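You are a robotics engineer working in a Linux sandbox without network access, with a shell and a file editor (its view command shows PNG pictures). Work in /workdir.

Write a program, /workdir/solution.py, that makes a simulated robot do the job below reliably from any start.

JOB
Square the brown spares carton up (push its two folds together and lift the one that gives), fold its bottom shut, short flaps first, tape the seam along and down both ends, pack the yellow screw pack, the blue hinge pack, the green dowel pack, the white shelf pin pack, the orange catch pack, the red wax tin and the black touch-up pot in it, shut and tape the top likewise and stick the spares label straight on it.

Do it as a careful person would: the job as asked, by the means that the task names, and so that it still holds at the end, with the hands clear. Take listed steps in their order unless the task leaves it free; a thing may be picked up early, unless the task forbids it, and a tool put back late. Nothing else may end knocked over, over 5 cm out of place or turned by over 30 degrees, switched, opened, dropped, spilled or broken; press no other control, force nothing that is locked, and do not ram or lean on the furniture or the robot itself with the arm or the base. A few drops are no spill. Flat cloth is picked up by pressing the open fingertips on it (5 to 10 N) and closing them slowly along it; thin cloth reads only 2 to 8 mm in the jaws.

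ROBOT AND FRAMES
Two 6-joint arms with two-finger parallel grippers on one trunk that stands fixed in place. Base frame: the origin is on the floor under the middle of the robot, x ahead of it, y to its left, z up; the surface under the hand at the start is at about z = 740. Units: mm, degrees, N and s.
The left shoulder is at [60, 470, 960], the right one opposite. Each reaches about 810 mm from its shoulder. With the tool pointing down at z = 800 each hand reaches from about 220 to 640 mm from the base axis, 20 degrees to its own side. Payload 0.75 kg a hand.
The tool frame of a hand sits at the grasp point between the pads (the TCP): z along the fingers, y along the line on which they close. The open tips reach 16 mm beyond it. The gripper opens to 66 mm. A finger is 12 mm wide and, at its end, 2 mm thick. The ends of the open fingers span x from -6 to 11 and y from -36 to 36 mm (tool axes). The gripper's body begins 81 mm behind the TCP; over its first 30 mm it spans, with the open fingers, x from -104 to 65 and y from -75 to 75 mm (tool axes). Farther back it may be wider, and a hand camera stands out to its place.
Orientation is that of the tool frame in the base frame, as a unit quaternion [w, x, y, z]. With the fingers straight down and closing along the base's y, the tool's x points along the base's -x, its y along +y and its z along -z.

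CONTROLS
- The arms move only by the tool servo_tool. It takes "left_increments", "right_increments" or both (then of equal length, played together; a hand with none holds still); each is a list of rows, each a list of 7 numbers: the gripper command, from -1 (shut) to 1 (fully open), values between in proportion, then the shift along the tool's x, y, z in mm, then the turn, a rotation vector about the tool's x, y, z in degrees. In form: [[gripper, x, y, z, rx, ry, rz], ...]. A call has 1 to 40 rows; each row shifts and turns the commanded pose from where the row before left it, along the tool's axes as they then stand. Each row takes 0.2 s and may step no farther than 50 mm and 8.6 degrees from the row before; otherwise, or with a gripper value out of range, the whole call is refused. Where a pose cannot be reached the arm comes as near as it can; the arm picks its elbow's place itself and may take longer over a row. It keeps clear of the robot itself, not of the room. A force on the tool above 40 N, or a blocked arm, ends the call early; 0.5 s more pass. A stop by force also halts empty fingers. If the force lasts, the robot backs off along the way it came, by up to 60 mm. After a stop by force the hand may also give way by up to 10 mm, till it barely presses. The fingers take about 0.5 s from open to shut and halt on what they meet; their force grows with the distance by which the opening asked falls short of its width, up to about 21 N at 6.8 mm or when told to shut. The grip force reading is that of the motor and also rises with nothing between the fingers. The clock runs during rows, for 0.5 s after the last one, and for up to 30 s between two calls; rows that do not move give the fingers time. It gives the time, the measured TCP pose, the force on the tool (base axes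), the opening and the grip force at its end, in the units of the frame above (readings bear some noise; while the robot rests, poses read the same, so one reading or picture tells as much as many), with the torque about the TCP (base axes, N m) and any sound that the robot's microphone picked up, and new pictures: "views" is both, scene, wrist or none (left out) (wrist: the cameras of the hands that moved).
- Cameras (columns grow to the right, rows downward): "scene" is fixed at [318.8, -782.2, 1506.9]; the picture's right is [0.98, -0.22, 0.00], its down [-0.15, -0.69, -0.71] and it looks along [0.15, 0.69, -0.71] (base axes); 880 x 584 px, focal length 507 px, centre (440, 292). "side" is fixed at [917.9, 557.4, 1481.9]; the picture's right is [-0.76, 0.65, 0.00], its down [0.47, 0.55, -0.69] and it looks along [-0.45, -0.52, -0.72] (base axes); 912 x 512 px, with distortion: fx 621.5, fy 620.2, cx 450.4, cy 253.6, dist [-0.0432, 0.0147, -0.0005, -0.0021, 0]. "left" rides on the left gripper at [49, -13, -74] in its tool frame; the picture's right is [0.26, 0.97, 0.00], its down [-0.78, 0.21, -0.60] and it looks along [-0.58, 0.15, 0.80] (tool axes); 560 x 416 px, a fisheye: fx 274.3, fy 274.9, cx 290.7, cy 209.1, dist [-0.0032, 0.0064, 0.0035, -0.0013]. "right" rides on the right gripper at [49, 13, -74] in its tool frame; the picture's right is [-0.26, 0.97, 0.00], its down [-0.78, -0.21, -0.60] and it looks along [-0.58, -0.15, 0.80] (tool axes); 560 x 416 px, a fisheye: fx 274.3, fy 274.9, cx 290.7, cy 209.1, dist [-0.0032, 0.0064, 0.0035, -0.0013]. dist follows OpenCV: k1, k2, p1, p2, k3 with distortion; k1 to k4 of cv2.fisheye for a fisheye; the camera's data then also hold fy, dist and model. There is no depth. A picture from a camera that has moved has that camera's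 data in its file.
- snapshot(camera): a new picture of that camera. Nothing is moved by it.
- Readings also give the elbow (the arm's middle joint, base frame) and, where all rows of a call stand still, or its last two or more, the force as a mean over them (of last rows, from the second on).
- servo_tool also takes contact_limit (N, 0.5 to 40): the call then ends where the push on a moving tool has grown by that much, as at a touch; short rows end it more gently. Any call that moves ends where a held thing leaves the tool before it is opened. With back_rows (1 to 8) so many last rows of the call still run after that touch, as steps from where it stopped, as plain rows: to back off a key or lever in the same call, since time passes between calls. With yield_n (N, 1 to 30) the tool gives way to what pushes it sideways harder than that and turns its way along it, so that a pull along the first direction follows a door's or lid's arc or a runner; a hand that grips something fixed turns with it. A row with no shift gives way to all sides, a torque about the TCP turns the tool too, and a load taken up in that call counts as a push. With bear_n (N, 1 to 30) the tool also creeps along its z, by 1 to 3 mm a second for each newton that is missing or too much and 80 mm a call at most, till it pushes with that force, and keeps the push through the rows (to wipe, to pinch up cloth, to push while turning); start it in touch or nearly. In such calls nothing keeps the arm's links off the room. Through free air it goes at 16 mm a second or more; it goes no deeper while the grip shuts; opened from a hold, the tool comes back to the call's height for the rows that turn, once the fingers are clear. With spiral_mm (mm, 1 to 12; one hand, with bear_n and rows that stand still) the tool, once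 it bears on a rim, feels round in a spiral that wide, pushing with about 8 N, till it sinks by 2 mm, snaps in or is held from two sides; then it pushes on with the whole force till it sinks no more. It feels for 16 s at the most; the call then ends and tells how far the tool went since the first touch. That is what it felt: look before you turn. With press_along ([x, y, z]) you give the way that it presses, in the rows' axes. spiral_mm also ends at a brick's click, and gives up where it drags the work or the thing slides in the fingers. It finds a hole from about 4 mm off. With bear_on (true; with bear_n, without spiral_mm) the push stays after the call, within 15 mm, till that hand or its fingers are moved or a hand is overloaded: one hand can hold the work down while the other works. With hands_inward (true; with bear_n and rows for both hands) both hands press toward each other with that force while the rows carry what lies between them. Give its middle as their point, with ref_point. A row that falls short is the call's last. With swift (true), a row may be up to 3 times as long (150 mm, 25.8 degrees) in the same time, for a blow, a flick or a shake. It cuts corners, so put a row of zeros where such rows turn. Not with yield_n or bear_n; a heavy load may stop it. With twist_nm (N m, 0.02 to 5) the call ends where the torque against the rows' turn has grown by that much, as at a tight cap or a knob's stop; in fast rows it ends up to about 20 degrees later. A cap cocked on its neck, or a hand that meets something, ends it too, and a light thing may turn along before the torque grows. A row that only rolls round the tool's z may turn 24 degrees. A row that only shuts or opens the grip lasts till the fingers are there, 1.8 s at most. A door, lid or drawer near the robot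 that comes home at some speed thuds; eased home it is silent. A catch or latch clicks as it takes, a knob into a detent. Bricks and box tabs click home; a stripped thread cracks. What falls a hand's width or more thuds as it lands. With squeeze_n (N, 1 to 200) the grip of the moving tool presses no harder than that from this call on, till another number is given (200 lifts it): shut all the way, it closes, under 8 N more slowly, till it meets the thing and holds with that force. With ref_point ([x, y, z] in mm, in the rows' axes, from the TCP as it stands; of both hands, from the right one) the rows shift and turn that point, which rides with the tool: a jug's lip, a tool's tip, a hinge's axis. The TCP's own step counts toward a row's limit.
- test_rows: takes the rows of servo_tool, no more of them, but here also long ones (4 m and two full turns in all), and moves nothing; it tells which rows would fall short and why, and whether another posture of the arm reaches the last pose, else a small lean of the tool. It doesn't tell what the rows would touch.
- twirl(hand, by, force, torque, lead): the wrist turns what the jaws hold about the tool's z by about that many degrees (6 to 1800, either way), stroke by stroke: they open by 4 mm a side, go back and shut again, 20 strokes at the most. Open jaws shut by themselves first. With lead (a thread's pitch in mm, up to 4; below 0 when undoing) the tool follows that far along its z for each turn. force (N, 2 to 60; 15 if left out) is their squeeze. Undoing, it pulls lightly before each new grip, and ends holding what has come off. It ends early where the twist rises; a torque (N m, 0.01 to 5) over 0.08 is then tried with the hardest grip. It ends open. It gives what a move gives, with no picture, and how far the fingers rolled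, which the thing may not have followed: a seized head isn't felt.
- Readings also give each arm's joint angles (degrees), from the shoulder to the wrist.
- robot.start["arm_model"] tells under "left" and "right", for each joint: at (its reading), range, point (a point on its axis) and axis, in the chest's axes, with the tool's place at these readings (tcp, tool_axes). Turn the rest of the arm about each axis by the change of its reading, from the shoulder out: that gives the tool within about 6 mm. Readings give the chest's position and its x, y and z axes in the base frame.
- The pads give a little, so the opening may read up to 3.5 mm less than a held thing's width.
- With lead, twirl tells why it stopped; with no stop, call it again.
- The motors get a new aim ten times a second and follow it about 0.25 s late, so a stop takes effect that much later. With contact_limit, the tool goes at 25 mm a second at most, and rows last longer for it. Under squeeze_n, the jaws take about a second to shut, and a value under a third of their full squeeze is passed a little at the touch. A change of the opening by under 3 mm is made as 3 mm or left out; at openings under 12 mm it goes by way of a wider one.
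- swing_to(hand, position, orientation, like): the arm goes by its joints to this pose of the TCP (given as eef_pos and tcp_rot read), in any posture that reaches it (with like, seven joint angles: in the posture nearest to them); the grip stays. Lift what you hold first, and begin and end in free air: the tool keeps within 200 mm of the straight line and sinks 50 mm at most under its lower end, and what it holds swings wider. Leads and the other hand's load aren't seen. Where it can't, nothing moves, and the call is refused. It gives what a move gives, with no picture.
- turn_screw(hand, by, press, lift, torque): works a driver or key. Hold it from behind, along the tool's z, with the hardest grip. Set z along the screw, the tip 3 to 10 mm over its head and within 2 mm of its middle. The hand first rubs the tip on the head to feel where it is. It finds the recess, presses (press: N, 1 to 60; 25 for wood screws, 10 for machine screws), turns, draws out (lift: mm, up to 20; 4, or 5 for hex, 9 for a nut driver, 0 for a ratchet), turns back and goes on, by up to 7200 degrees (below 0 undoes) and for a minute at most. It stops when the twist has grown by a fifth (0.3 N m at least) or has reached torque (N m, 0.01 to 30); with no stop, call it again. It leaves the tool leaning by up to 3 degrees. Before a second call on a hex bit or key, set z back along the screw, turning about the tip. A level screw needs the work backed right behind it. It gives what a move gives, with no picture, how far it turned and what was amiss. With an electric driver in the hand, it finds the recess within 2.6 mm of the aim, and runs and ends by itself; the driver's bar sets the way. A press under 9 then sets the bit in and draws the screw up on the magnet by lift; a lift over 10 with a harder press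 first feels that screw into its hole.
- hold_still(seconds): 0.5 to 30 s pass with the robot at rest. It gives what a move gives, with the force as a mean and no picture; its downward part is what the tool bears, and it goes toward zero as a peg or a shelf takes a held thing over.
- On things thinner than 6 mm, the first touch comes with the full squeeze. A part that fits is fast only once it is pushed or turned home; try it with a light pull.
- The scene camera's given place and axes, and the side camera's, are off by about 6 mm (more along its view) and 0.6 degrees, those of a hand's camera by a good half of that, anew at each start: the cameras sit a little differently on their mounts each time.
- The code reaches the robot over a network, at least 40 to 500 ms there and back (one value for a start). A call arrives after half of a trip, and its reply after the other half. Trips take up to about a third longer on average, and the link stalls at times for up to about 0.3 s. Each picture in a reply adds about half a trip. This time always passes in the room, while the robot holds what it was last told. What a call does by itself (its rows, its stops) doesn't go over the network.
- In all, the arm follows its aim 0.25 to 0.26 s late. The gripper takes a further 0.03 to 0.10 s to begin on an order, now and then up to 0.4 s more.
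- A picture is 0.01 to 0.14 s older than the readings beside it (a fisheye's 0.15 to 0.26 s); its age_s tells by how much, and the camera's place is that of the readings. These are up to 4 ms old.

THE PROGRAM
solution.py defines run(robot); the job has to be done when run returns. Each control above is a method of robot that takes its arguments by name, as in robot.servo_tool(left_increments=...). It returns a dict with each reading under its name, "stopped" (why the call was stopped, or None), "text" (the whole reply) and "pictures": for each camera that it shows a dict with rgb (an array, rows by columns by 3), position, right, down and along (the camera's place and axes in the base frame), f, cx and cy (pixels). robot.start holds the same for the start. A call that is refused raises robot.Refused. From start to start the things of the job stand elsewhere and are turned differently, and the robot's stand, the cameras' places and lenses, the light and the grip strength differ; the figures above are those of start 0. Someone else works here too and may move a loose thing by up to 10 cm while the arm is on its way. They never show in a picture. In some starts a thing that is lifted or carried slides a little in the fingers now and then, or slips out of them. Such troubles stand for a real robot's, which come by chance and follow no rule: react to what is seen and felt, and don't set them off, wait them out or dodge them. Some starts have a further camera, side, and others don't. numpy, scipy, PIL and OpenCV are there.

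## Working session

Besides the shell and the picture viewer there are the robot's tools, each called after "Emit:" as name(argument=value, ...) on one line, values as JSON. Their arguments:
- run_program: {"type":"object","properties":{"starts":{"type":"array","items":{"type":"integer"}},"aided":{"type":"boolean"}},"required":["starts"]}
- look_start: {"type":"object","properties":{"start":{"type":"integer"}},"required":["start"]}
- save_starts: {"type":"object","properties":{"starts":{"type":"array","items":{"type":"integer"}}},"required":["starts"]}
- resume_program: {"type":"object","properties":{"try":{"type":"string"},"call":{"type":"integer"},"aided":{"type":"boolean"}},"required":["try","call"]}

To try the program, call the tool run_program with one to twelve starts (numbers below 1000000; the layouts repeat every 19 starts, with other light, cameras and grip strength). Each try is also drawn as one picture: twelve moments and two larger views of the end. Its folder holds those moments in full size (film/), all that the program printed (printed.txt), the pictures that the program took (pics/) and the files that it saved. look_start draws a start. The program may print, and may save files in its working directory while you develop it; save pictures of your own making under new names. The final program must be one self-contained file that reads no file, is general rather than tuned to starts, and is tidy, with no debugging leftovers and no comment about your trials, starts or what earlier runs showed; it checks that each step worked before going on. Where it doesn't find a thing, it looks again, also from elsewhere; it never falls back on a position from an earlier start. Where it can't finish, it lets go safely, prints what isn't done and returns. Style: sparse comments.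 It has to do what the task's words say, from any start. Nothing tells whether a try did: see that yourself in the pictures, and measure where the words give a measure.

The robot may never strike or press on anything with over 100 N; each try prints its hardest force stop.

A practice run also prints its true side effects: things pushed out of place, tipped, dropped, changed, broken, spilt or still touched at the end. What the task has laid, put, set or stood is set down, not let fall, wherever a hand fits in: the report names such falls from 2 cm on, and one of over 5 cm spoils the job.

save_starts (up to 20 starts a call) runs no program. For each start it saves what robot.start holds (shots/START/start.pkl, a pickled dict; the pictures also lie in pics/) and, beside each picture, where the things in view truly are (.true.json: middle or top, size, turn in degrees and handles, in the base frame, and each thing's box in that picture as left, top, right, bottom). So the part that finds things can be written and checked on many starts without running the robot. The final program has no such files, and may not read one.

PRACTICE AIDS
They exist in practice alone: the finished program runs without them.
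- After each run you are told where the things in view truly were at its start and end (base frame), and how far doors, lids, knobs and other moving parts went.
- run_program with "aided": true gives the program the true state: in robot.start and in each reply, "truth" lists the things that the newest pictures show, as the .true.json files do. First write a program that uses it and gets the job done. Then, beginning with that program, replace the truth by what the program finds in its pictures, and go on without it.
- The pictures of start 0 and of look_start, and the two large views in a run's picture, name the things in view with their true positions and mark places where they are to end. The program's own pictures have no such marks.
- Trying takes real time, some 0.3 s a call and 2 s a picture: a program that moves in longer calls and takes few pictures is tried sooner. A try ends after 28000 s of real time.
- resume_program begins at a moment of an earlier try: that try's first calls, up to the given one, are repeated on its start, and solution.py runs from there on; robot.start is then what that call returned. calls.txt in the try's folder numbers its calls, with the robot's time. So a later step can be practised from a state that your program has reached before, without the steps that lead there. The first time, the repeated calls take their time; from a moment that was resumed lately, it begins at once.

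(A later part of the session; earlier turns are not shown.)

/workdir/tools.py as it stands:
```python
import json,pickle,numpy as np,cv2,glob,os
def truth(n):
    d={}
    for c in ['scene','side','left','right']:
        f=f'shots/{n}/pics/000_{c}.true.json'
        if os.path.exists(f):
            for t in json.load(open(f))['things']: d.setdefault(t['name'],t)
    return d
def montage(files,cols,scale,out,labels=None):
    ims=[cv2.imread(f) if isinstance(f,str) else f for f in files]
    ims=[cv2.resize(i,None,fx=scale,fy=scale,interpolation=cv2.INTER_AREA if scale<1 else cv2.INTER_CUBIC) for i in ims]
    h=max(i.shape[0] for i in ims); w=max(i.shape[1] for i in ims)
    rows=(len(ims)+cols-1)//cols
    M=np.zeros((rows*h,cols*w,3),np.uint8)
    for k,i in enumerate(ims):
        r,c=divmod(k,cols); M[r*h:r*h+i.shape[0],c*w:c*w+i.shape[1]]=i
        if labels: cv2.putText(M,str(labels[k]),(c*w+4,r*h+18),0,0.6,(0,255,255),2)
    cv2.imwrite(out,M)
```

View /workdir/v/a.png

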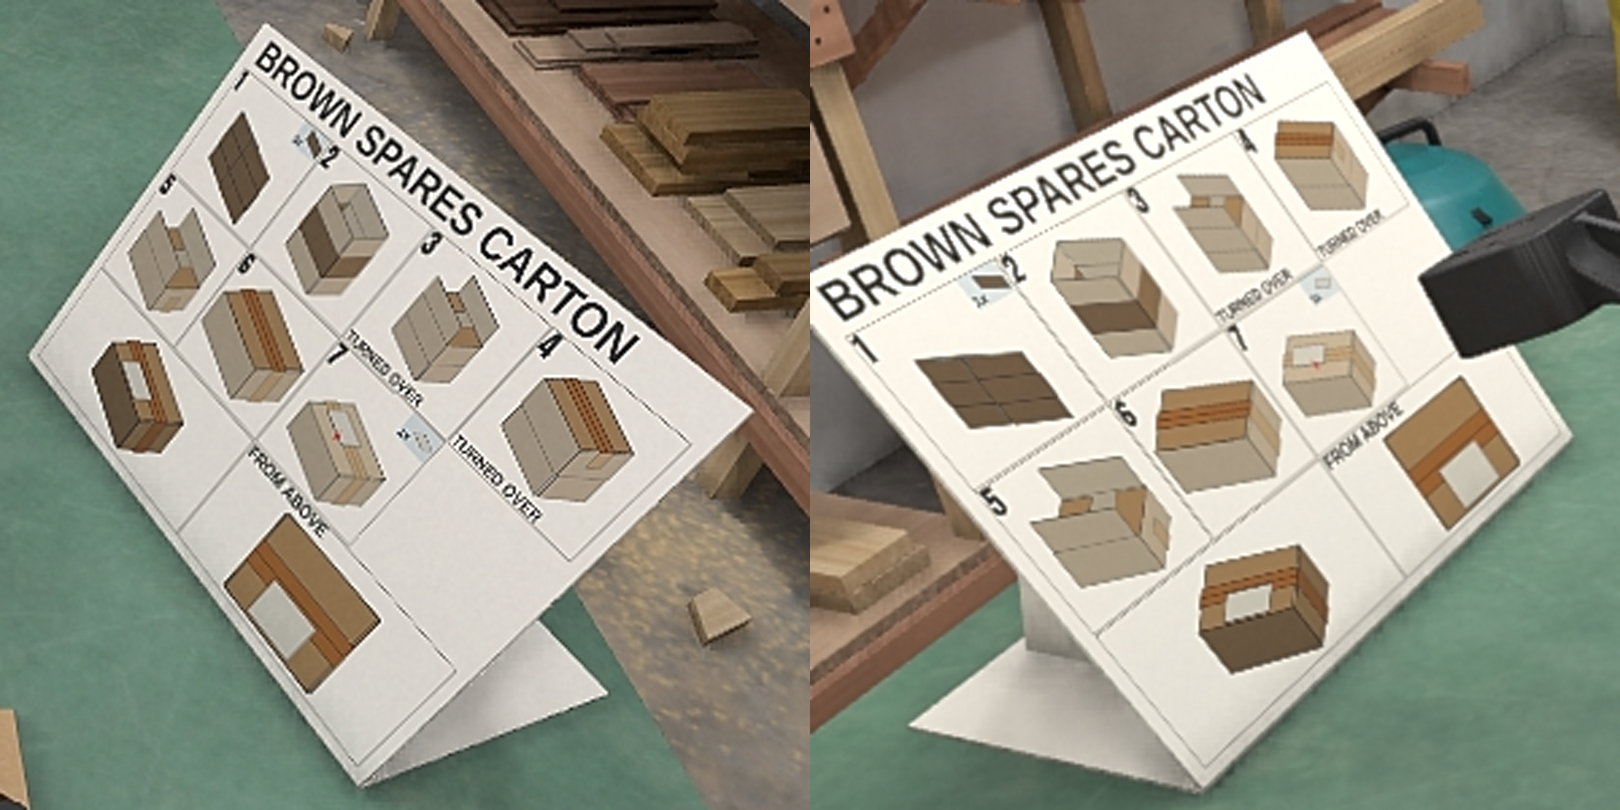

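```bash
cd /workdir; python3 -c "
from tools import *
best=max(range(19),key=lambda n:len(truth(n)))
for n in range(19):
    for k,v in truth(n).items():
        if k in('spares board','brown spares carton left top flap','brown spares carton front top flap','brown spares carton back top flap','brown spares carton left wall'): print(n,{a:b for a,b in v.items() if a!='box'})
print(best)
for k,v in truth(best).items():
  if 'carton' in k: print({a:b for a,b in v.items() if a!='box'})
for n in range(19):
    s=pickle.load(open(f'shots/{n}/start.pkl','rb'))
    print(n,[(c,p['rgb'].shape[:2],p['f'],p.get('model')) for c,p in s['pictures'].items()], s['arm_model']['left']['point'][1],s['arm_model']['right']['point'][1])
" | cut -c1-330
```

```text
1 {'name': 'brown spares carton left wall', 'centre': [421.0, 63.0, 749.0], 'moves': 'turns', 'axis': [-1.0, 0.02, 0.0], 'pivot': [419.0, -22.0, 750.0], 'now': 2.0, 'shut_open': [90.0, 0.0]}
1 {'name': 'brown spares carton front top flap', 'centre': [514.0, 25.0, 742.0], 'handles': [[549.0, 25.0, 742.0]], 'moves': 'turns', 'axis': [-0.02, -1.0, 0.0], 'pivot': [471.0, 26.0, 742.0], 'now': 0.0, 'shut_open': [90.0, 0.0]}
2 {'name': 'spares board', 'centre': [453.0, 288.0, 744.0], 'size': [200.0, 320.0, 9.0], 'yaw': -97.0, 'tilt': 0, 'foot_top_z': [740.0, 749.0]}
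3 {'name': 'brown spares carton left wall', 'centre': [456.0, 53.0, 749.0], 'moves': 'turns', 'axis': [-1.0, 0.04, 0.0], 'pivot': [453.0, -32.0, 750.0], 'now': 2.0, 'shut_open': [90.0, 0.0]}
4 {'name': 'brown spares carton left wall', 'centre': [389.0, 64.0, 749.0], 'moves': 'turns', 'axis': [-1.0, -0.07, 0.0], 'pivot': [394.0, -20.0, 750.0], 'now': 2.0, 'shut_open': [90.0, 0.0]}
4 {'name': 'brown spares carton back top flap', 'centre': [496.0, -134.0, 752.0], 'handles': [[531.0, -132.0, 752.0]], 'moves': 'turns', 'axis': [-0.07, 1.0, 0.0], 'pivot': [453.0, -137.0, 752.0], 'now': 0.0, 'shut_open': [90.0, 0.0]}
5 {'name': 'brown spares carton left wall', 'centre': [444.0, 105.0, 749.0], 'moves': 'turns', 'axis': [-0.98, 0.19, 0.0], 'pivot': [427.0, 21.0, 750.0], 'now': 2.0, 'shut_open': [90.0, 0.0]}
5 {'name': 'brown spares carton back top flap', 'centre': [496.0, -114.0, 752.0], 'handles': [[530.0, -121.0, 752.0]], 'moves': 'turns', 'axis': [0.19, 0.98, 0.0], 'pivot': [454.0, -106.0, 752.0], 'now': 0.0, 'shut_open': [90.0, 0.0]}
6 {'name': 'brown spares carton left wall', 'centre': [457.0, 60.0, 749.0], 'moves': 'turns', 'axis': [-0.94, 0.34, 0.0], 'pivot': [428.0, -20.0, 750.0], 'now': 2.0, 'shut_open': [90.0, 0.0]}
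9 {'name': 'brown spares carton left wall', 'centre': [404.0, 57.0, 749.0], 'moves': 'turns', 'axis': [-0.97, -0.24, 0.0], 'pivot': [425.0, -25.0, 750.0], 'now': 2.0, 'shut_open': [90.0, 0.0]}
10 {'name': 'brown spares carton left wall', 'centre': [443.0, 103.0, 749.0], 'moves': 'turns', 'axis': [-1.0, 0.02, 0.0], 'pivot': [441.0, 18.0, 750.0], 'now': 2.0, 'shut_open': [90.0, 0.0]}
10 {'name': 'brown spares carton back top flap', 'centre': [533.0, -103.0, 752.0], 'handles': [[568.0, -104.0, 752.0]], 'moves': 'turns', 'axis': [0.02, 1.0, 0.0], 'pivot': [490.0, -103.0, 752.0], 'now': 0.0, 'shut_open': [90.0, 0.0]}
11 {'name': 'brown spares carton left wall', 'centre': [458.0, 76.0, 749.0], 'moves': 'turns', 'axis': [-1.0, -0.04, 0.0], 'pivot': [462.0, -9.0, 750.0], 'now': 2.0, 'shut_open': [90.0, 0.0]}
11 {'name': 'spares board', 'centre': [450.0, 331.0, 744.0], 'size': [200.0, 320.0, 9.0], 'yaw': -96.0, 'tilt': 0, 'foot_top_z': [740.0, 749.0]}
12 {'name': 'brown spares carton left wall', 'centre': [459.0, 97.0, 749.0], 'moves': 'turns', 'axis': [-1.0, 0.04, 0.0], 'pivot': [456.0, 13.0, 750.0], 'now': 2.0, 'shut_open': [90.0, 0.0]}
12 {'name': 'brown spares carton back top flap', 'centre': [546.0, -111.0, 752.0], 'handles': [[580.0, -112.0, 752.0]], 'moves': 'turns', 'axis': [0.04, 1.0, 0.0], 'pivot': [503.0, -109.0, 752.0], 'now': 0.0, 'shut_open': [90.0, 0.0]}
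13 {'name': 'brown spares carton left wall', 'centre': [435.0, 61.0, 749.0], 'moves': 'turns', 'axis': [-0.99, 0.14, 0.0], 'pivot': [423.0, -23.0, 750.0], 'now': 2.0, 'shut_open': [90.0, 0.0]}
13 {'name': 'brown spares carton front top flap', 'centre': [523.0, 13.0, 742.0], 'handles': [[557.0, 8.0, 742.0]], 'moves': 'turns', 'axis': [-0.14, -0.99, 0.0], 'pivot': [480.0, 19.0, 742.0], 'now': 0.0, 'shut_open': [90.0, 0.0]}
14 {'name': 'spares board', 'centre': [430.0, 358.0, 744.0], 'size': [200.0, 320.0, 9.0], 'yaw': -96.0, 'tilt': 0, 'foot_top_z': [740.0, 749.0]}
14 {'name': 'brown spares carton left wall', 'centre': [394.0, 76.0, 749.0], 'moves': 'turns', 'axis': [-0.98, -0.2, 0.0], 'pivot': [411.0, -7.0, 750.0], 'now': 2.0, 'shut_open': [90.0, 0.0]}
15 {'name': 'spares board', 'centre': [460.0, 300.0, 744.0], 'size': [200.0, 320.0, 9.0], 'yaw': -90.0, 'tilt': 0, 'foot_top_z': [740.0, 749.0]}
15 {'name': 'brown spares carton left wall', 'centre': [420.0, 82.0, 749.0], 'moves': 'turns', 'axis': [-1.0, 0.04, 0.0], 'pivot': [417.0, -3.0, 750.0], 'now': 2.0, 'shut_open': [90.0, 0.0]}
15 {'name': 'brown spares carton left top flap', 'centre': [510.0, 79.0, 749.0], 'handles': [[545.0, 77.0, 749.0]], 'moves': 'turns', 'axis': [0.04, 1.0, -0.03], 'pivot': [467.0, 80.0, 749.0], 'now': 0.0, 'shut_open': [90.0, 0.0]}
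16 {'name': 'spares board', 'centre': [407.0, 295.0, 744.0], 'size': [200.0, 320.0, 9.0], 'yaw': -89.0, 'tilt': 0, 'foot_top_z': [740.0, 749.0]}
16 {'name': 'brown spares carton left wall', 'centre': [414.0, 63.0, 749.0], 'moves': 'turns', 'axis': [-1.0, -0.06, 0.0], 'pivot': [419.0, -22.0, 750.0], 'now': 2.0, 'shut_open': [90.0, 0.0]}
17 {'name': 'brown spares carton left wall', 'centre': [401.0, 87.0, 749.0], 'moves': 'turns', 'axis': [-1.0, -0.05, 0.0], 'pivot': [405.0, 3.0, 750.0], 'now': 2.0, 'shut_open': [90.0, 0.0]}
18 {'name': 'brown spares carton left wall', 'centre': [448.0, 51.0, 749.0], 'moves': 'turns', 'axis': [-1.0, -0.08, 0.0], 'pivot': [455.0, -34.0, 750.0], 'now': 2.0, 'shut_open': [90.0, 0.0]}
0
{'name': 'brown spares carton', 'centre': [405.0, 20.0, 742.0], 'size': [240.0, 101.0, 4.0], 'yaw': -95.0, 'tilt': 0, 'foot_top_z': [740.0, 743.0]}
{'name': 'brown spares carton inside', 'top': [361.0, 23.0, 828.0], 'size': [228.0, 158.0], 'yaw': -95.0}
{'name': 'brown spares carton back bottom flap', 'centre': [297.0, -141.0, 752.0], 'handles': [[258.0, -177.0, 752.0]], 'moves': 'turns', 'axis': [-0.09, -1.0, 0.0], 'pivot': [340.0, -145.0, 752.0], 'now': 0.0, 'shut_open': [90.0, 0.0]}
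{'name': 'brown spares carton back wall', 'centre': [390.0, -150.0, 752.0], 'moves': 'turns', 'axis': [-1.0, 0.09, 0.0], 'pivot': [379.0, -269.0, 750.0], 'now': 178.0, 'shut_open': [90.0, 0.0]}
{'name': 'brown spares carton front bottom flap', 'centre': [312.0, 28.0, 742.0], 'handles': [[280.0, 70.0, 742.0]], 'moves': 'turns', 'axis': [0.09, 1.0, 0.0], 'pivot': [355.0, 24.0, 742.0], 'now': 0.0, 'shut_open': [90.0, 0.0]}
{'name': 'brown spares carton right bottom flap', 'centre': [297.0, -177.0, 745.0], 'handles': [[265.0, -146.0, 744.0]], 'moves': 'turns', 'axis': [0.09, 1.0, -0.03], 'pivot': [340.0, -181.0, 745.0], 'now': -0.0, 'shut_open': [90.0, 0.0]}
{'name': 'brown spares carton left bottom flap', 'centre': [319.0, 62.0, 749.0], 'handles': [[281.0, 38.0, 750.0]], 'moves': 'turns', 'axis': [-0.09, -1.0, 0.03], 'pivot': [362.0, 59.0, 749.0], 'now': 0.0, 'shut_open': [90.0, 0.0]}
{'name': 'brown spares carton right wall', 'centre': [387.0, -185.0, 745.0], 'moves': 'turns', 'axis': [-1.0, 0.09, 0.0], 'pivot': [394.0, -100.0, 743.0], 'now': 2.0, 'shut_open': [90.0, 0.0]}
0 [('scene', (584, 880), 507.1, None), ('right', (416, 560), 274.3, 'fisheye'), ('left', (416, 560), 274.3, 'fisheye'), ('side', (512, 912), 621.5, 'radial')] [60.0, 470.0, 0.0] [60.0, -470.0, 0.0]
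1 [('scene', (584, 880), 651.4, None), ('right', (416, 560), 274.3, 'fisheye'), ('left', (416, 560), 274.3, 'fisheye'), ('side', (512, 912), 662.7, 'radial')] [60.0, 470.0, 0.0] [60.0, -470.0, 0.0]
2 [('scene', (584, 880), 683.7, None), ('right', (416, 560), 274.3, 'fisheye'), ('left', (416, 560), 274.3, 'fisheye'), ('side', (512, 912), 464.0, 'radial')] [60.0, 470.0, 0.0] [60.0, -470.0, 0.0]
3 [('scene', (584, 880), 519.4, None), ('right', (416, 560), 274.3, 'fisheye'), ('left', (416, 560), 274.3, 'fisheye'), ('side', (512, 912), 662.7, 'radial')] [60.0, 470.0, 0.0] [60.0, -470.0, 0.0]
4 [('scene', (584, 880), 664.6, None), ('right', (416, 560), 274.3, 'fisheye'), ('left', (416, 560), 274.3, 'fisheye'), ('side', (512, 912), 516.9, 'radial')] [60.0, 470.0, 0.0] [60.0, -470.0, 0.0]
5 [('scene', (584, 880), 802.3, None), ('right', (416, 560), 274.3, 'fisheye'), ('left', (416, 560), 274.3, 'fisheye'), ('side', (512, 912), 573.5, 'radial')] [60.0, 470.0, 0.0] [60.0, -470.0, 0.0]
6 [('scene', (584, 880), 534.0, None), ('right', (416, 560), 274.3, 'fisheye'), ('left', (416, 560), 274.3, 'fisheye'), ('side', (512, 912), 503.8, 'radial')] [60.0, 470.0, 0.0] [60.0, -470.0, 0.0]
7 [('scene', (584, 880), 527.8, None), ('right', (416, 560), 274.3, 'fisheye'), ('left', (416, 560), 274.3, 'fisheye'), ('side', (512, 912), 662.7, 'radial')] [60.0, 470.0, 0.0] [60.0, -470.0, 0.0]
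8 [('scene', (584, 880), 802.3, None), ('right', (416, 560), 274.3, 'fisheye'), ('left', (416, 560), 274.3, 'fisheye'), ('side', (512, 912), 452.8, 'radial')] [60.0, 470.0, 0.0] [60.0, -470.0, 0.0]
9 [('scene', (584, 880), 521.6, None), ('right', (416, 560), 274.3, 'fisheye'), ('left', (416, 560), 274.3, 'fisheye'), ('side', (512, 912), 604.4, 'radial')] [60.0, 470.0, 0.0] [60.0, -470.0, 0.0]
10 [('scene', (584, 880), 644.8, None), ('right', (416, 560), 274.3, 'fisheye'), ('left', (416, 560), 274.3, 'fisheye'), ('side', (512, 912), 662.7, 'radial')] [60.0, 470.0, 0.0] [60.0, -470.0, 0.0]
11 [('scene', (584, 880), 657.0, None), ('right', (416, 560), 274.3, 'fisheye'), ('left', (416, 560), 274.3, 'fisheye'), ('side', (512, 912), 584.5, 'radial')] [60.0, 470.0, 0.0] [60.0, -470.0, 0.0]
12 [('scene', (584, 880), 677.9, None), ('right', (416, 560), 274.3, 'fisheye'), ('left', (416, 560), 274.3, 'fisheye'), ('side', (512, 912), 552.8, 'radial')] [60.0, 470.0, 0.0] [60.0, -470.0, 0.0]
13 [('scene', (584, 880), 691.4, None), ('right', (416, 560), 274.3, 'fisheye'), ('left', (416, 560), 274.3, 'fisheye'), ('side', (512, 912), 554.9, 'radial')] [60.0, 470.0, 0.0] [60.0, -470.0, 0.0]
14 [('scene', (584, 880), 802.3, None), ('right', (416, 560), 274.3, 'fisheye'), ('left', (416, 560), 274.3, 'fisheye'), ('side', (512, 912), 524.1, 'radial')] [60.0, 470.0, 0.0] [60.0, -470.0, 0.0]
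15 [('scene', (584, 880), 567.9, None), ('right', (416, 560), 274.3, 'fisheye'), ('left', (416, 560), 274.3, 'fisheye'), ('side', (512, 912), 475.6, 'radial')] [60.0, 470.0, 0.0] [60.0, -470.0, 0.0]
16 [('scene', (584, 880), 600.4, None), ('right', (416, 560), 274.3, 'fisheye'), ('left', (416, 560), 274.3, 'fisheye'), ('side', (512, 912), 662.7, 'radial')] [60.0, 470.0, 0.0] [60.0, -470.0, 0.0]
17 [('scene', (584, 880), 573.6, None), ('right', (416, 560), 274.3, 'fisheye'), ('left', (416, 560), 274.3, 'fisheye'), ('side', (512, 912), 510.1, 'radial')] [60.0, 470.0, 0.0] [60.0, -470.0, 0.0]
18 [('scene', (584, 880), 544.7, None), ('right', (416, 560), 274.3, 'fisheye'), ('left', (416, 560), 274.3, 'fisheye'), ('side', (512, 912), 662.7, 'radial')] [60.0, 470.0, 0.0] [60.0, -470.0, 0.0]
```

Emit:
look_start(start=1)

```text
t: 0.0
left_eef_pos: [397.6, 375.9, 1005.0]
left_tcp_rot: [-0.01, 0.0, 1.0, 0.003]
left_contact_force: [0.0, 0.5, -0.3]
left_ft_torque: [-0.03, -0.04, 0.02]
left_width: 66.1
left_grip_force: 0.1
left_joint angles: [15.6, 0.0, 0.0, 100.6, 0.0, 80.6, 15.5]
left_elbow: [118.1, 454.0, 1260.0]
right_eef_pos: [349.7, -29.6, 955.7]
right_tcp_rot: [-0.007, -0.004, 1.0, -0.01]
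right_contact_force: [0.3, -0.6, 0.1]
right_ft_torque: [0.0, 0.0, -0.01]
right_width: 66.1
right_grip_force: 0.1
right_joint angles: [56.6, 38.1, 0.0, 52.7, 0.1, 90.5, 56.2]
right_elbow: [187.1, -276.2, 1159.0]
chest position: [0.0, -0.1, 960.0]
chest axes: [[1.0, 0.0, 0.0], [0.0, 1.0, 0.0], [0.0, 0.0, 1.0]]
pictures: runs/002_start1/pics/000_scene.png, runs/002_start1/pics/000_right.png, runs/002_start1/pics/000_left.png, runs/002_start1/pics/000_side.png
```

```bash
cd /workdir; cat > kin.py <<'E'
import numpy as np
from scipy.spatial.transform import Rotation as Rot
def unit(v):
    v=np.asarray(v,float); return v/np.linalg.norm(v)
def rot(axis,deg): return Rot.from_rotvec(unit(axis)*np.radians(deg)).as_matrix()
def q2R(q): return Rot.from_quat([q[1],q[2],q[3],q[0]]).as_matrix()
def R2q(R):
    x,y,z,w=Rot.from_matrix(R).as_quat(); return [float(w),float(x),float(y),float(z)]
def frame(z,y=None,x=None):
    z=unit(z)
    if y is not None:
        y=np.asarray(y,float); y=unit(y-z*(y@z)); x=np.cross(y,z)
    else:
        x=np.asarray(x,float); x=unit(x-z*(x@z)); y=np.cross(z,x)
    return np.column_stack([x,y,z])
class Model:
    def __init__(s,m,chest=(0,0,960)):
        s.idx=[0,1,3,4,5,6]
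        s.at=np.array(m['at'])[s.idx]; s.rng=np.array(m['range'])[s.idx]
        s.pt=np.array(m['point'])[s.idx]+chest; s.ax=np.array([unit(m['axis'][i]) for i in s.idx])
        s.tcp=np.array(m['tcp'])+chest; s.R=Rot.from_matrix(np.array(m['tool_axes']).T).as_matrix()
    def fk(s,q):
        R=np.eye(3); t=np.zeros(3); P=[];A=[]
        for i in range(6):
            P.append(R@s.pt[i]+t); A.append(R@s.ax[i])
            Ri=rot(s.ax[i],q[i]-s.at[i]); t=R@(s.pt[i]-Ri@s.pt[i])+t; R=R@Ri
        return R@s.tcp+t,R@s.R,np.array(P),np.array(A)
E
python3 -c "
from kin import *
import pickle
s=pickle.load(open('shots/0/start.pkl','rb'))
np.set_printoptions(precision=2,suppress=True)
for h in ['left','right']:
    m=Model(s['arm_model'][h]); p,R,P,A=m.fk(np.zeros(6)); print(p);print(R);print(P);print(A)
"
cat > solution.py <<'E'
import sys,os,time
import numpy as np
def run(robot):
    print(os.getcwd(), __file__, os.listdir('.'), os.path.exists('/workdir/kin.py'))
    print([a for a in dir(robot) if not a.startswith('_')])
    print(robot.start.get('truth'))
    def show(r): print({k:v for k,v in r.items() if k not in('pictures','text','truth') and not k.startswith('left') and not k.startswith('chest')}, list(r['pictures']), len(r.get('truth',[])))
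    for i in range(3):
        t=time.time(); r=robot.servo_tool(right_increments=[[1,0,0,0,0,0,0]]); show(r); print(time.time()-t)
    print(r['text'])
    t=time.time(); r=robot.servo_tool(right_increments=[[1,0,-40,0,0,0,0]]*7); show(r); print(time.time()-t)
    for i in range(2):
        r=robot.servo_tool(right_increments=[[1,0,0,0,0,0,0]]); show(r)
    t=time.time(); r=robot.snapshot(camera='right'); show(r); print(time.time()-t)
    t=time.time(); r=robot.snapshot(camera='scene'); show(r); print(time.time()-t)
    r=robot.test_rows(right_increments=[[1,0,-40,0,0,0,0],[1,-500,0,0,0,0,0]]); print({k:v for k,v in r.items() if k!='truth'})
    r=robot.servo_tool(right_increments=[[1,0,-20,15,0,0,0]]*5,views='wrist'); show(r)
E
```

```text
[ 119.57  470.   1759.72]
[[ 1.  0. -0.]
 [-0.  1. -0.]
 [ 0.  0.  1.]]
[[  60.    470.    912.  ]
 [  60.    470.    960.  ]
 [ 119.58  469.99 1259.98]
 [ 119.61  470.02 1459.98]
 [ 119.57  470.04 1559.97]
 [ 119.57  470.02 1664.79]]
[[ 0.  0. -1.]
 [-0.  1.  0.]
 [-0.  1.  0.]
 [-0.  0. -1.]
 [-0.  1.  0.]
 [-0. -0. -1.]]
[ 119.5  -469.95 1759.6 ]
[[ 1. -0. -0.]
 [ 0.  1.  0.]
 [ 0. -0.  1.]]
[[  60.   -470.    911.9 ]
 [  60.   -470.    960.  ]
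 [ 119.58 -469.95 1259.99]
 [ 119.59 -470.04 1459.93]
 [ 119.59 -470.05 1559.95]
 [ 119.61 -469.98 1664.68]]
[[ 0.  0.  1.]
 [-0.  1.  0.]
 [-0.  1. -0.]
 [-0. -0.  1.]
 [ 0.  1.  0.]
 [-0.  0.  1.]]
```

Emit:
run_program(starts=[0], aided=true)

```text
start 0: the program ran to its end; ended at 12 s after 10 calls; force stops 0; side effects: none; picture: runs/003_start0/film.png
truly, at the start (base frame, mm): brown spares carton middle [405.0, 20.0, 742.0], turned -95.0 degrees; yellow screw pack middle [386.0, 237.0, 766.0], turned -67.0 degrees; brown spares carton inside top [361.0, 23.0, 828.0], turned -95.0 degrees; blue hinge pack middle [354.0, 331.0, 762.0], turned -74.0 degrees; green dowel pack middle [462.0, 262.0, 769.0], turned -76.0 degrees; white shelf pin pack middle [430.0, 357.0, 764.0], turned -65.0 degrees; orange catch pack middle [538.0, 287.0, 763.0], turned -69.0 degrees; red wax tin middle [511.0, 384.0, 761.0], turned -71.0 degrees; black touch-up pot middle [612.0, 317.0, 769.0], turned -71.0 degrees; spares label middle [436.0, -502.0, 824.0], turned -90.0 degrees; brown spares carton back bottom flap middle [297.0, -141.0, 752.0], turned to 0.0 degrees (shut 90.0, open 0.0); brown spares carton back wall middle [390.0, -150.0, 752.0], turned to 178.0 degrees (shut 90.0, open 0.0); brown spares carton front bottom flap middle [312.0, 28.0, 742.0], turned to 0.0 degrees (shut 90.0, open 0.0); brown spares carton right bottom flap middle [297.0, -177.0, 745.0], turned to -0.0 degrees (shut 90.0, open 0.0); brown spares carton left bottom flap middle [319.0, 62.0, 749.0], turned to 0.0 degrees (shut 90.0, open 0.0); brown spares carton right wall middle [387.0, -185.0, 745.0], turned to 2.0 degrees (shut 90.0, open 0.0)
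truly, at the end (base frame, mm): brown spares carton middle [405.0, 20.0, 742.0], turned -95.0 degrees; yellow screw pack middle [386.0, 237.0, 766.0], turned -67.0 degrees; brown spares carton inside top [361.0, 23.0, 828.0], turned -95.0 degrees; blue hinge pack middle [354.0, 331.0, 762.0], turned -74.0 degrees; green dowel pack middle [462.0, 262.0, 769.0], turned -76.0 degrees; white shelf pin pack middle [430.0, 357.0, 764.0], turned -65.0 degrees; orange catch pack middle [538.0, 287.0, 763.0], turned -69.0 degrees; red wax tin middle [511.0, 384.0, 761.0], turned -71.0 degrees; black touch-up pot middle [612.0, 317.0, 769.0], turned -71.0 degrees; spares label middle [436.0, -502.0, 824.0], turned -90.0 degrees; label feeder middle [462.0, -502.0, 786.0], turned -90.0 degrees; tape gun board middle [440.0, -432.0, 744.0], turned -90.0 degrees; red carton tape gun middle [438.0, -363.0, 778.0], turned 2.0 degrees; spares board middle [484.0, 322.0, 744.0], turned -71.0 degrees; brown spares carton right wall middle [387.0, -185.0, 745.0], turned to 2.0 degrees (shut 90.0, open 0.0); brown spares carton right bottom flap middle [297.0, -177.0, 745.0], turned to -0.0 degrees (shut 90.0, open 0.0)
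truly, parts that move: brown spares carton back bottom flap turns from 90 (shut) to 0 (open) degrees: 0 at the start, 0 to 0 on the way, 0 at the end; brown spares carton back wall turns from 90 (shut) to 0 (open) degrees: 178 at the start, 178 to 178 on the way, 178 at the end; brown spares carton front bottom flap turns from 90 (shut) to 0 (open) degrees: 0 at the start, 0 to 0 on the way, 0 at the end; brown spares carton right bottom flap turns from 90 (shut) to 0 (open) degrees: -0 at the start, -0 to -0 on the way, -0 at the end; brown spares carton left bottom flap turns from 90 (shut) to 0 (open) degrees: 0 at the start, 0 to 0 on the way, 0 at the end; brown spares carton right wall turns from 90 (shut) to 0 (open) degrees: 2 at the start, 2 to 2 on the way, 2 at the end
.5, 28.1, 0.0, 62.5, 0.0, 90.7, 54.1]
right_elbow: [173.1, -311.9, 1197.1]
right joints allow a turn about the tool's z of: [120.0, -230.0]
chest position: [0.0, -0.0, 960.1]
chest axes: [[1.0, 0.0, 0.0], [0.0, 1.0, 0.0], [0.0, 0.0, 1.0]]
{'stopped': None, 't': 5.9, 'right_eef_pos': [345.4, -348.6, 998.6], 'right_tcp_rot': [-0.01, -0.002, 1.0, -0.002], 'right_contact_force': [7.4, 4.5, 2.8], 'right_ft_torque': [0.0, 0.12, -0.14], 'right_width': 65.9, 'right_grip_force': 0.0, 'right_joint angles': [23.0, -7.1, 0.0, 110.0, 0.2, 78.3, 22.7], 'right_elbow': [80.0, -461.9, 1265.0], "right joints allow a turn about the tool's z of": [150.0, -190.0]} [] 16
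1.3450846672058105
{'stopped': None, 't': 7.1, 'right_eef_pos': [344.4, -348.8, 998.2], 'right_tcp_rot': [-0.01, -0.003, 1.0, -0.002], 'right_contact_force': [7.8, 4.2, 1.5], 'right_mean force': [7.99, 4.81, 2.16], 'right_ft_torque': [-0.05, 0.12, -0.12], 'right_width': 65.9, 'right_grip_force': 0.0, 'right_joint angles': [22.9, -7.3, 0.0, 110.2, 0.2, 78.3, 22.5], 'right_elbow': [79.1, -461.9, 1265.1], "right joints allow a turn about the tool's z of": [150.0, -190.0]} [] 16
{'stopped': None, 't': 8.2, 'right_eef_pos': [344.3, -348.9, 998.1], 'right_tcp_rot': [-0.01, -0.003, 1.0, -0.002], 'right_contact_force': [7.3, 3.5, 2.2], 'right_mean force': [7.4, 4.51, 2.26], 'right_ft_torque': [-0.04, 0.14, -0.08], 'right_width': 65.9, 'right_grip_force': 0.1, 'right_joint angles': [22.9, -7.3, 0.0, 110.3, 0.2, 78.3, 22.5], 'right_elbow': [79.1, -461.9, 1265.1], "right joints allow a turn about the tool's z of": [150.0, -190.0]} [] 16
{'stopped': None, 'taken': ''} ['right'] 16
0.7641189098358154
{'stopped': None, 'taken': ''} ['scene'] 16
0.7097024917602539
{'stopped': None, 'text': 'right hand would fall short: row 2 (row 2: the arm is stretched; short by 239.0 mm and 0.0 degrees; no clear posture reaches the last pose from here)', 'right hand would fall short': 'row 2 (row 2: the arm is stretched; short by 239.0 mm and 0.0 degrees; no clear posture reaches the last pose from here)', 'pictures': {}}
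{'stopped': None, 't': 11.5, 'right_eef_pos': [346.4, -447.5, 929.8], 'right_tcp_rot': [-0.003, -0.002, 1.0, 0.003], 'right_contact_force': [1.4, 1.6, 3.3], 'right_ft_torque': [0.03, 0.11, -0.14], 'right_width': 65.9, 'right_grip_force': 0.0, 'right_joint angles': [4.3, -7.4, 0.0, 124.3, 0.3, 63.4, 3.9], 'right_elbow': [81.1, -468.0, 1265.1], "right joints allow a turn about the tool's z of": [170.0, -170.0]} ['right'] 16
```

```bash
cd /workdir; ls -R runs/003_start0; cat runs/003_start0/calls.txt | cut -c1-200; head -c 600 runs/003_start0/printed.txt; echo; grep -v "^\[{" runs/003_start0/printed.txt | sed -n 2,22p | cut -c1-400; python3 -c "
import json,glob
for f in sorted(glob.glob('runs/003_start0/pics/*true.json'))[-1:]:
  for t in json.load(open(f))['things']:
    if 'carton ' not in t['name'] or 'gun' in t['name']: print(t)
"
```

```text
runs/003_start0:
calls.txt
film
film.png
pics
printed.txt
solution.py

runs/003_start0/film:
00_0s.png
01_0s.png
02_6s.png
03_6s.png
04_6s.png
05_6s.png
06_9s.png
07_9s.png
08_9s.png
09_9s.png
10_12s.png
11_12s.png

runs/003_start0/pics:
000_left.json
000_left.png
000_right.json
000_right.png
000_scene.json
000_scene.png
000_side.json
000_side.png
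008_right.json
008_right.png
009_scene.json
009_scene.png
011_right.json
011_right.png
1 1.4 s servo_tool
2 2.5 s servo_tool
3 3.6 s servo_tool
4 5.9 s servo_tool
5 7.1 s servo_tool
6 8.2 s servo_tool
7 8.5 s snapshot
8 9.1 s snapshot
9 9.6 s test_rows
10 11.5 s servo_tool
/workdir/runs/003_start0 solution.py ['.link', 'solution.py', 'printed.txt', 'pics'] True
['Refused', 'start']
[{'name': 'brown spares carton', 'centre': [405.0, 20.0, 742.0], 'size': [240.0, 101.0, 4.0], 'yaw': -95.0, 'tilt': 0, 'foot_top_z': [740.0, 743.0]}, {'name': 'yellow screw pack', 'centre': [386.0, 237.0, 766.0], 'size': [72.0, 48.0, 35.0], 'yaw': -67.0, 'tilt': 0, 'foot_top_z': [749.0, 784.0]}, {'name': 'brown spares carton inside', 'top': [361.0, 23.0, 828.0], 'size': [228.0, 158.0], 'yaw': -95.0}, {'name': 'blue hinge pack', 'centre': [354.0, 331.0, 762.0], 'size': [76.0, 44.0, 26.
['Refused', 'start']
{'stopped': None, 't': 1.4, 'right_eef_pos': [344.2, -71.4, 993.9], 'right_tcp_rot': [-0.007, -0.003, 1.0, -0.009], 'right_contact_force': [1.7, 4.0, 2.2], 'right_mean force': [2.51, 3.83, 1.74], 'right_ft_torque': [-0.12, 0.05, -0.03], 'right_width': 65.9, 'right_grip_force': 0.0, 'right_joint angles': [54.5, 28.1, 0.0, 62.5, 0.0, 90.7, 54.1], 'right_elbow': [173.1, -311.9, 1197.1], "right joints
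0.8801794052124023
{'stopped': None, 't': 2.5, 'right_eef_pos': [344.2, -71.5, 993.8], 'right_tcp_rot': [-0.007, -0.003, 1.0, -0.009], 'right_contact_force': [1.7, 3.9, 0.5], 'right_mean force': [2.65, 3.88, 1.6], 'right_ft_torque': [-0.11, 0.0, -0.04], 'right_width': 65.9, 'right_grip_force': 0.0, 'right_joint angles': [54.5, 28.1, 0.0, 62.5, 0.0, 90.7, 54.1], 'right_elbow': [173.1, -311.9, 1197.1], "right joints a
0.6532373428344727
{'stopped': None, 't': 3.6, 'right_eef_pos': [344.2, -71.5, 993.8], 'right_tcp_rot': [-0.007, -0.004, 1.0, -0.01], 'right_contact_force': [2.9, 4.3, 1.8], 'right_mean force': [2.23, 3.57, 1.59], 'right_ft_torque': [-0.11, 0.03, -0.03], 'right_width': 65.9, 'right_grip_force': 0.1, 'right_joint angles': [54.5, 28.1, 0.0, 62.5, 0.0, 90.7, 54.1], 'right_elbow': [173.1, -311.9, 1197.1], "right joints 
0.6664972305297852
t: 3.6
left_eef_pos: [387.2, 320.4, 1022.3]
left_tcp_rot: [-0.01, 0.002, 1.0, 0.006]
left_contact_force: [-1.6, 1.7, -0.6]
left_mean force: [-2.42, 1.57, -1.33]
left_ft_torque: [-0.11, -0.08, -0.05]
left_width: 65.9
left_grip_force: 0.0
left_joint angles: [24.7, 1.4, 0.0, 95.6, -0.2, 84.4, 24.5]
left_elbow: [120.8, 442.0, 1258.9]
right_eef_pos: [344.2, -71.5, 993.8]
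right_tcp_rot: [-0.007, -0.004, 1.0, -0.01]
right_contact_force: [2.9, 4.3, 1.8]
right_mean force: [2.23, 3.57, 1.59]
```

View /workdir/runs/003_start0/film.png

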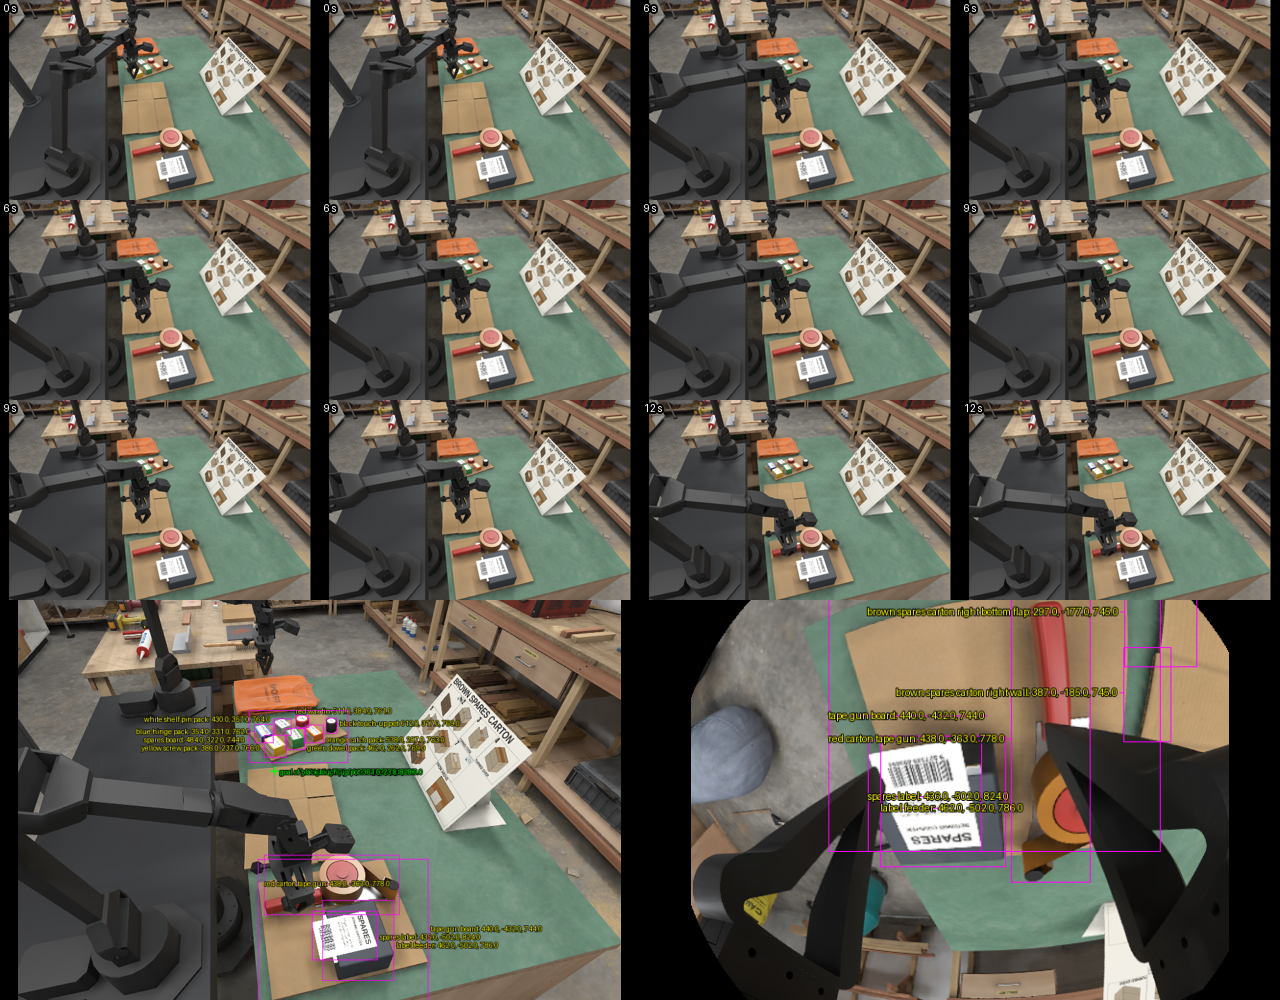

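```bash
cd /workdir; cat > dev.py <<'E'
import numpy as np,pickle,time
from kin import *
np.set_printoptions(precision=1,suppress=True,linewidth=200)
SH={'left':np.array([60,470,960.]),'right':np.array([60,-470,960.])}
CAMP={'left':np.array([49,-13,-74.]),'right':np.array([49,13,-74.])}
DOWN=np.array([0,0,-1.]); X,Y,Z=np.eye(3)
def ik(h,p,R,flip=False):
    w=p-R[:,2]*199.7-SH[h]; az=np.arctan2(w[1],w[0]); r=np.hypot(w[0],w[1])
    a,b=305.86,300.0; d=np.hypot(r,w[2])
    c=(d*d-a*a-b*b)/(2*a*b)
    if abs(c)>1: return None
    e=np.arccos(c); th=np.arctan2(r,w[2])-np.arctan2(b*np.sin(e),a+b*np.cos(e))
    q2=np.degrees(th)-11.23; q4=np.degrees(e)+11.23
    M=(rot(Z,np.degrees(az))@rot(Y,q2+q4)).T@R
    q6=np.degrees(np.arccos(np.clip(M[2,2],-1,1))); q5=np.degrees(np.arctan2(M[1,2],M[0,2])); q7=np.degrees(np.arctan2(M[2,1],-M[2,0]))
    if flip: q6=-q6; q5=(q5+360)%360-180; q7=(q7+360)%360-180
    s=-1 if h=='left' else 1
    return np.array([s*np.degrees(az),q2,q4,s*q5,q6,s*q7])
LO=np.array([-175,-104,2,-175,-105,-175]);HI=np.array([175,70,178,175,126,175])
def margin(h,p,R):
    q=ik(h,np.asarray(p,float),R)
    return -99 if q is None else min((q-LO).min(),(HI-q).min())
def tool(az=0,lean=0,roll=0):
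    "fingers down, leaning outward by lean toward azimuth az; roll about tool z; roll 0: camera on the near side"
    return rot(Z,az)@rot(Y,180-lean)@rot(Z,roll)
class Bot:
    def __init__(s,robot,cmd=None):
        s.r=robot; s.log=[]; s.last=robot.start; s.truth={}; s.take(robot.start)
        s.cmd={h:(s.pos(h),s.ori(h)) for h in SH}; s.grip={h:min(1,s.last[h+'_width']/33-1) for h in SH}
    def take(s,r):
        if 'left_eef_pos' in r: s.last=r
        for t in r.get('truth',[]): s.truth[t['name'].replace('brown spares carton ','')]=t
        return r
    def pos(s,h): return np.array(s.last[h+'_eef_pos'])
    def ori(s,h): return q2R(s.last[h+'_tcp_rot'])
    def force(s,h): return np.array(s.last.get(h+'_mean force',s.last[h+'_contact_force']))
    def go(s,step=30,turn=8,hold=0,**kw):
        paths={h:kw.pop(h) for h in SH if h in kw}
        paths={h:(v if isinstance(v,list) else [v]) for h,v in paths.items()}
        n=max(len(v) for v in paths.values()); rows={h:[] for h in paths}
        for i in range(n):
            k=1; seg={}
            for h,v in paths.items():
                w=v[min(i,len(v)-1)]; p0,R0=s.cmd[h]
                p=p0 if w[0] is None else np.array(w[0],float); R=R0 if len(w)<2 or w[1] is None else w[1]
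                if len(w)>2: s.grip[h]=w[2]
                rv=Rot.from_matrix(R0.T@R).as_rotvec(degrees=True)
                k=max(k,int(np.ceil(np.linalg.norm(p-p0)/step)),int(np.ceil(np.linalg.norm(rv)/turn))); seg[h]=(p0,R0,p,R,rv)
            for h,(p0,R0,p,R,rv) in seg.items():
                for j in range(k):
                    Rj=R0@Rot.from_rotvec(rv*j/k,degrees=True).as_matrix()
                    rows[h].append([float(s.grip[h]),*map(float,Rj.T@(p-p0)/k),*map(float,rv/k)])
                s.cmd[h]=(p,R)
        for h in rows: rows[h]+=[[float(s.grip[h]),0,0,0,0,0,0]]*hold
        N=len(next(iter(rows.values()))); views=kw.pop('views',None)
        for a in range(0,N,40):
            k=dict(kw)
            if views and a+40>=N: k['views']=views
            r=s.take(s.r.servo_tool(**{h+'_increments':v[a:a+40] for h,v in rows.items()},**k))
            s.log.append(({k:v for k,v in r.items() if k!='pictures'},dict(s.cmd)))
            if r['stopped']:
                print('STOP',r['stopped'])
                for h in rows: s.cmd[h]=(s.pos(h),s.ori(h))
                break
        return r
    def snap(s,c): return s.take(s.r.snapshot(camera=c))['pictures'][c]
    def st(s,h,tag=''):
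        p,R=s.cmd[h]
        print(tag,h[0],'t%.0f'%s.last['t'],'p',s.pos(h),'e',s.pos(h)-p,'er',Rot.from_matrix(s.ori(h)@R.T).as_rotvec(degrees=True),'F',s.force(h),'w',s.last[h+'_width'])
    def save(s): pickle.dump(s.log,open('log.pkl','wb'))
E
python3 -c "
from dev import *
s=pickle.load(open('shots/0/start.pkl','rb'))
for h in SH:
    m=Model(s['arm_model'][h]); q=np.array([20,10,80,30,50,-40.]); p,R,_,_=m.fk(q); print(ik(h,p,R))
print(tool())
"
cat > solution.py <<'E'
import sys; sys.path.insert(0,'/workdir')
from dev import *
def run(robot):
    b=Bot(robot); h='right'
    b.go(right=([350,-380,1000],tool()),hold=2); b.st(h)
    for i in range(6):
        b.go(right=(b.cmd[h][0]+[1,0,0],)); b.st(h,'small')
    def look(t,d,R):
        a=R@unit([-0.58,-0.15,0.8]); a=rot(R[:,1],10)@a
        p=np.array(t)-a*d-R@CAMP[h]
        print('margin',margin(h,p,R))
        b.go(right=(p,R),hold=2,views='wrist'); b.st(h)
    look([440,-363,780],260,tool(0,-25))
    b.snap('scene')
    T=dict(b.truth)
    look([545,-385,780],170,tool(0,-25))
    look([545,-385,780],200,tool(0,20))
    look([545,-385,780],230,tool(70,10))
    look([545,-385,780],230,tool(-70,10))
    look([400,-502,810],230,tool(0,20))
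    look([400,-502,810],230,tool(-70,20))
    b.go(right=([400,-400,1000],tool()))
    look([750,-200,880],300,tool(25,20))
    T.update(b.truth)
    for k,v in T.items():
        if 'gun' in k or 'label' in k: print(v)
    b.save()
E
```

```text
[ 20.   10.   80.   30.1  49.9 -40. ]
[ 20.   10.   80.   30.   49.9 -40. ]
[[-1.  0.  0.]
 [ 0.  1.  0.]
 [-0.  0. -1.]]
```

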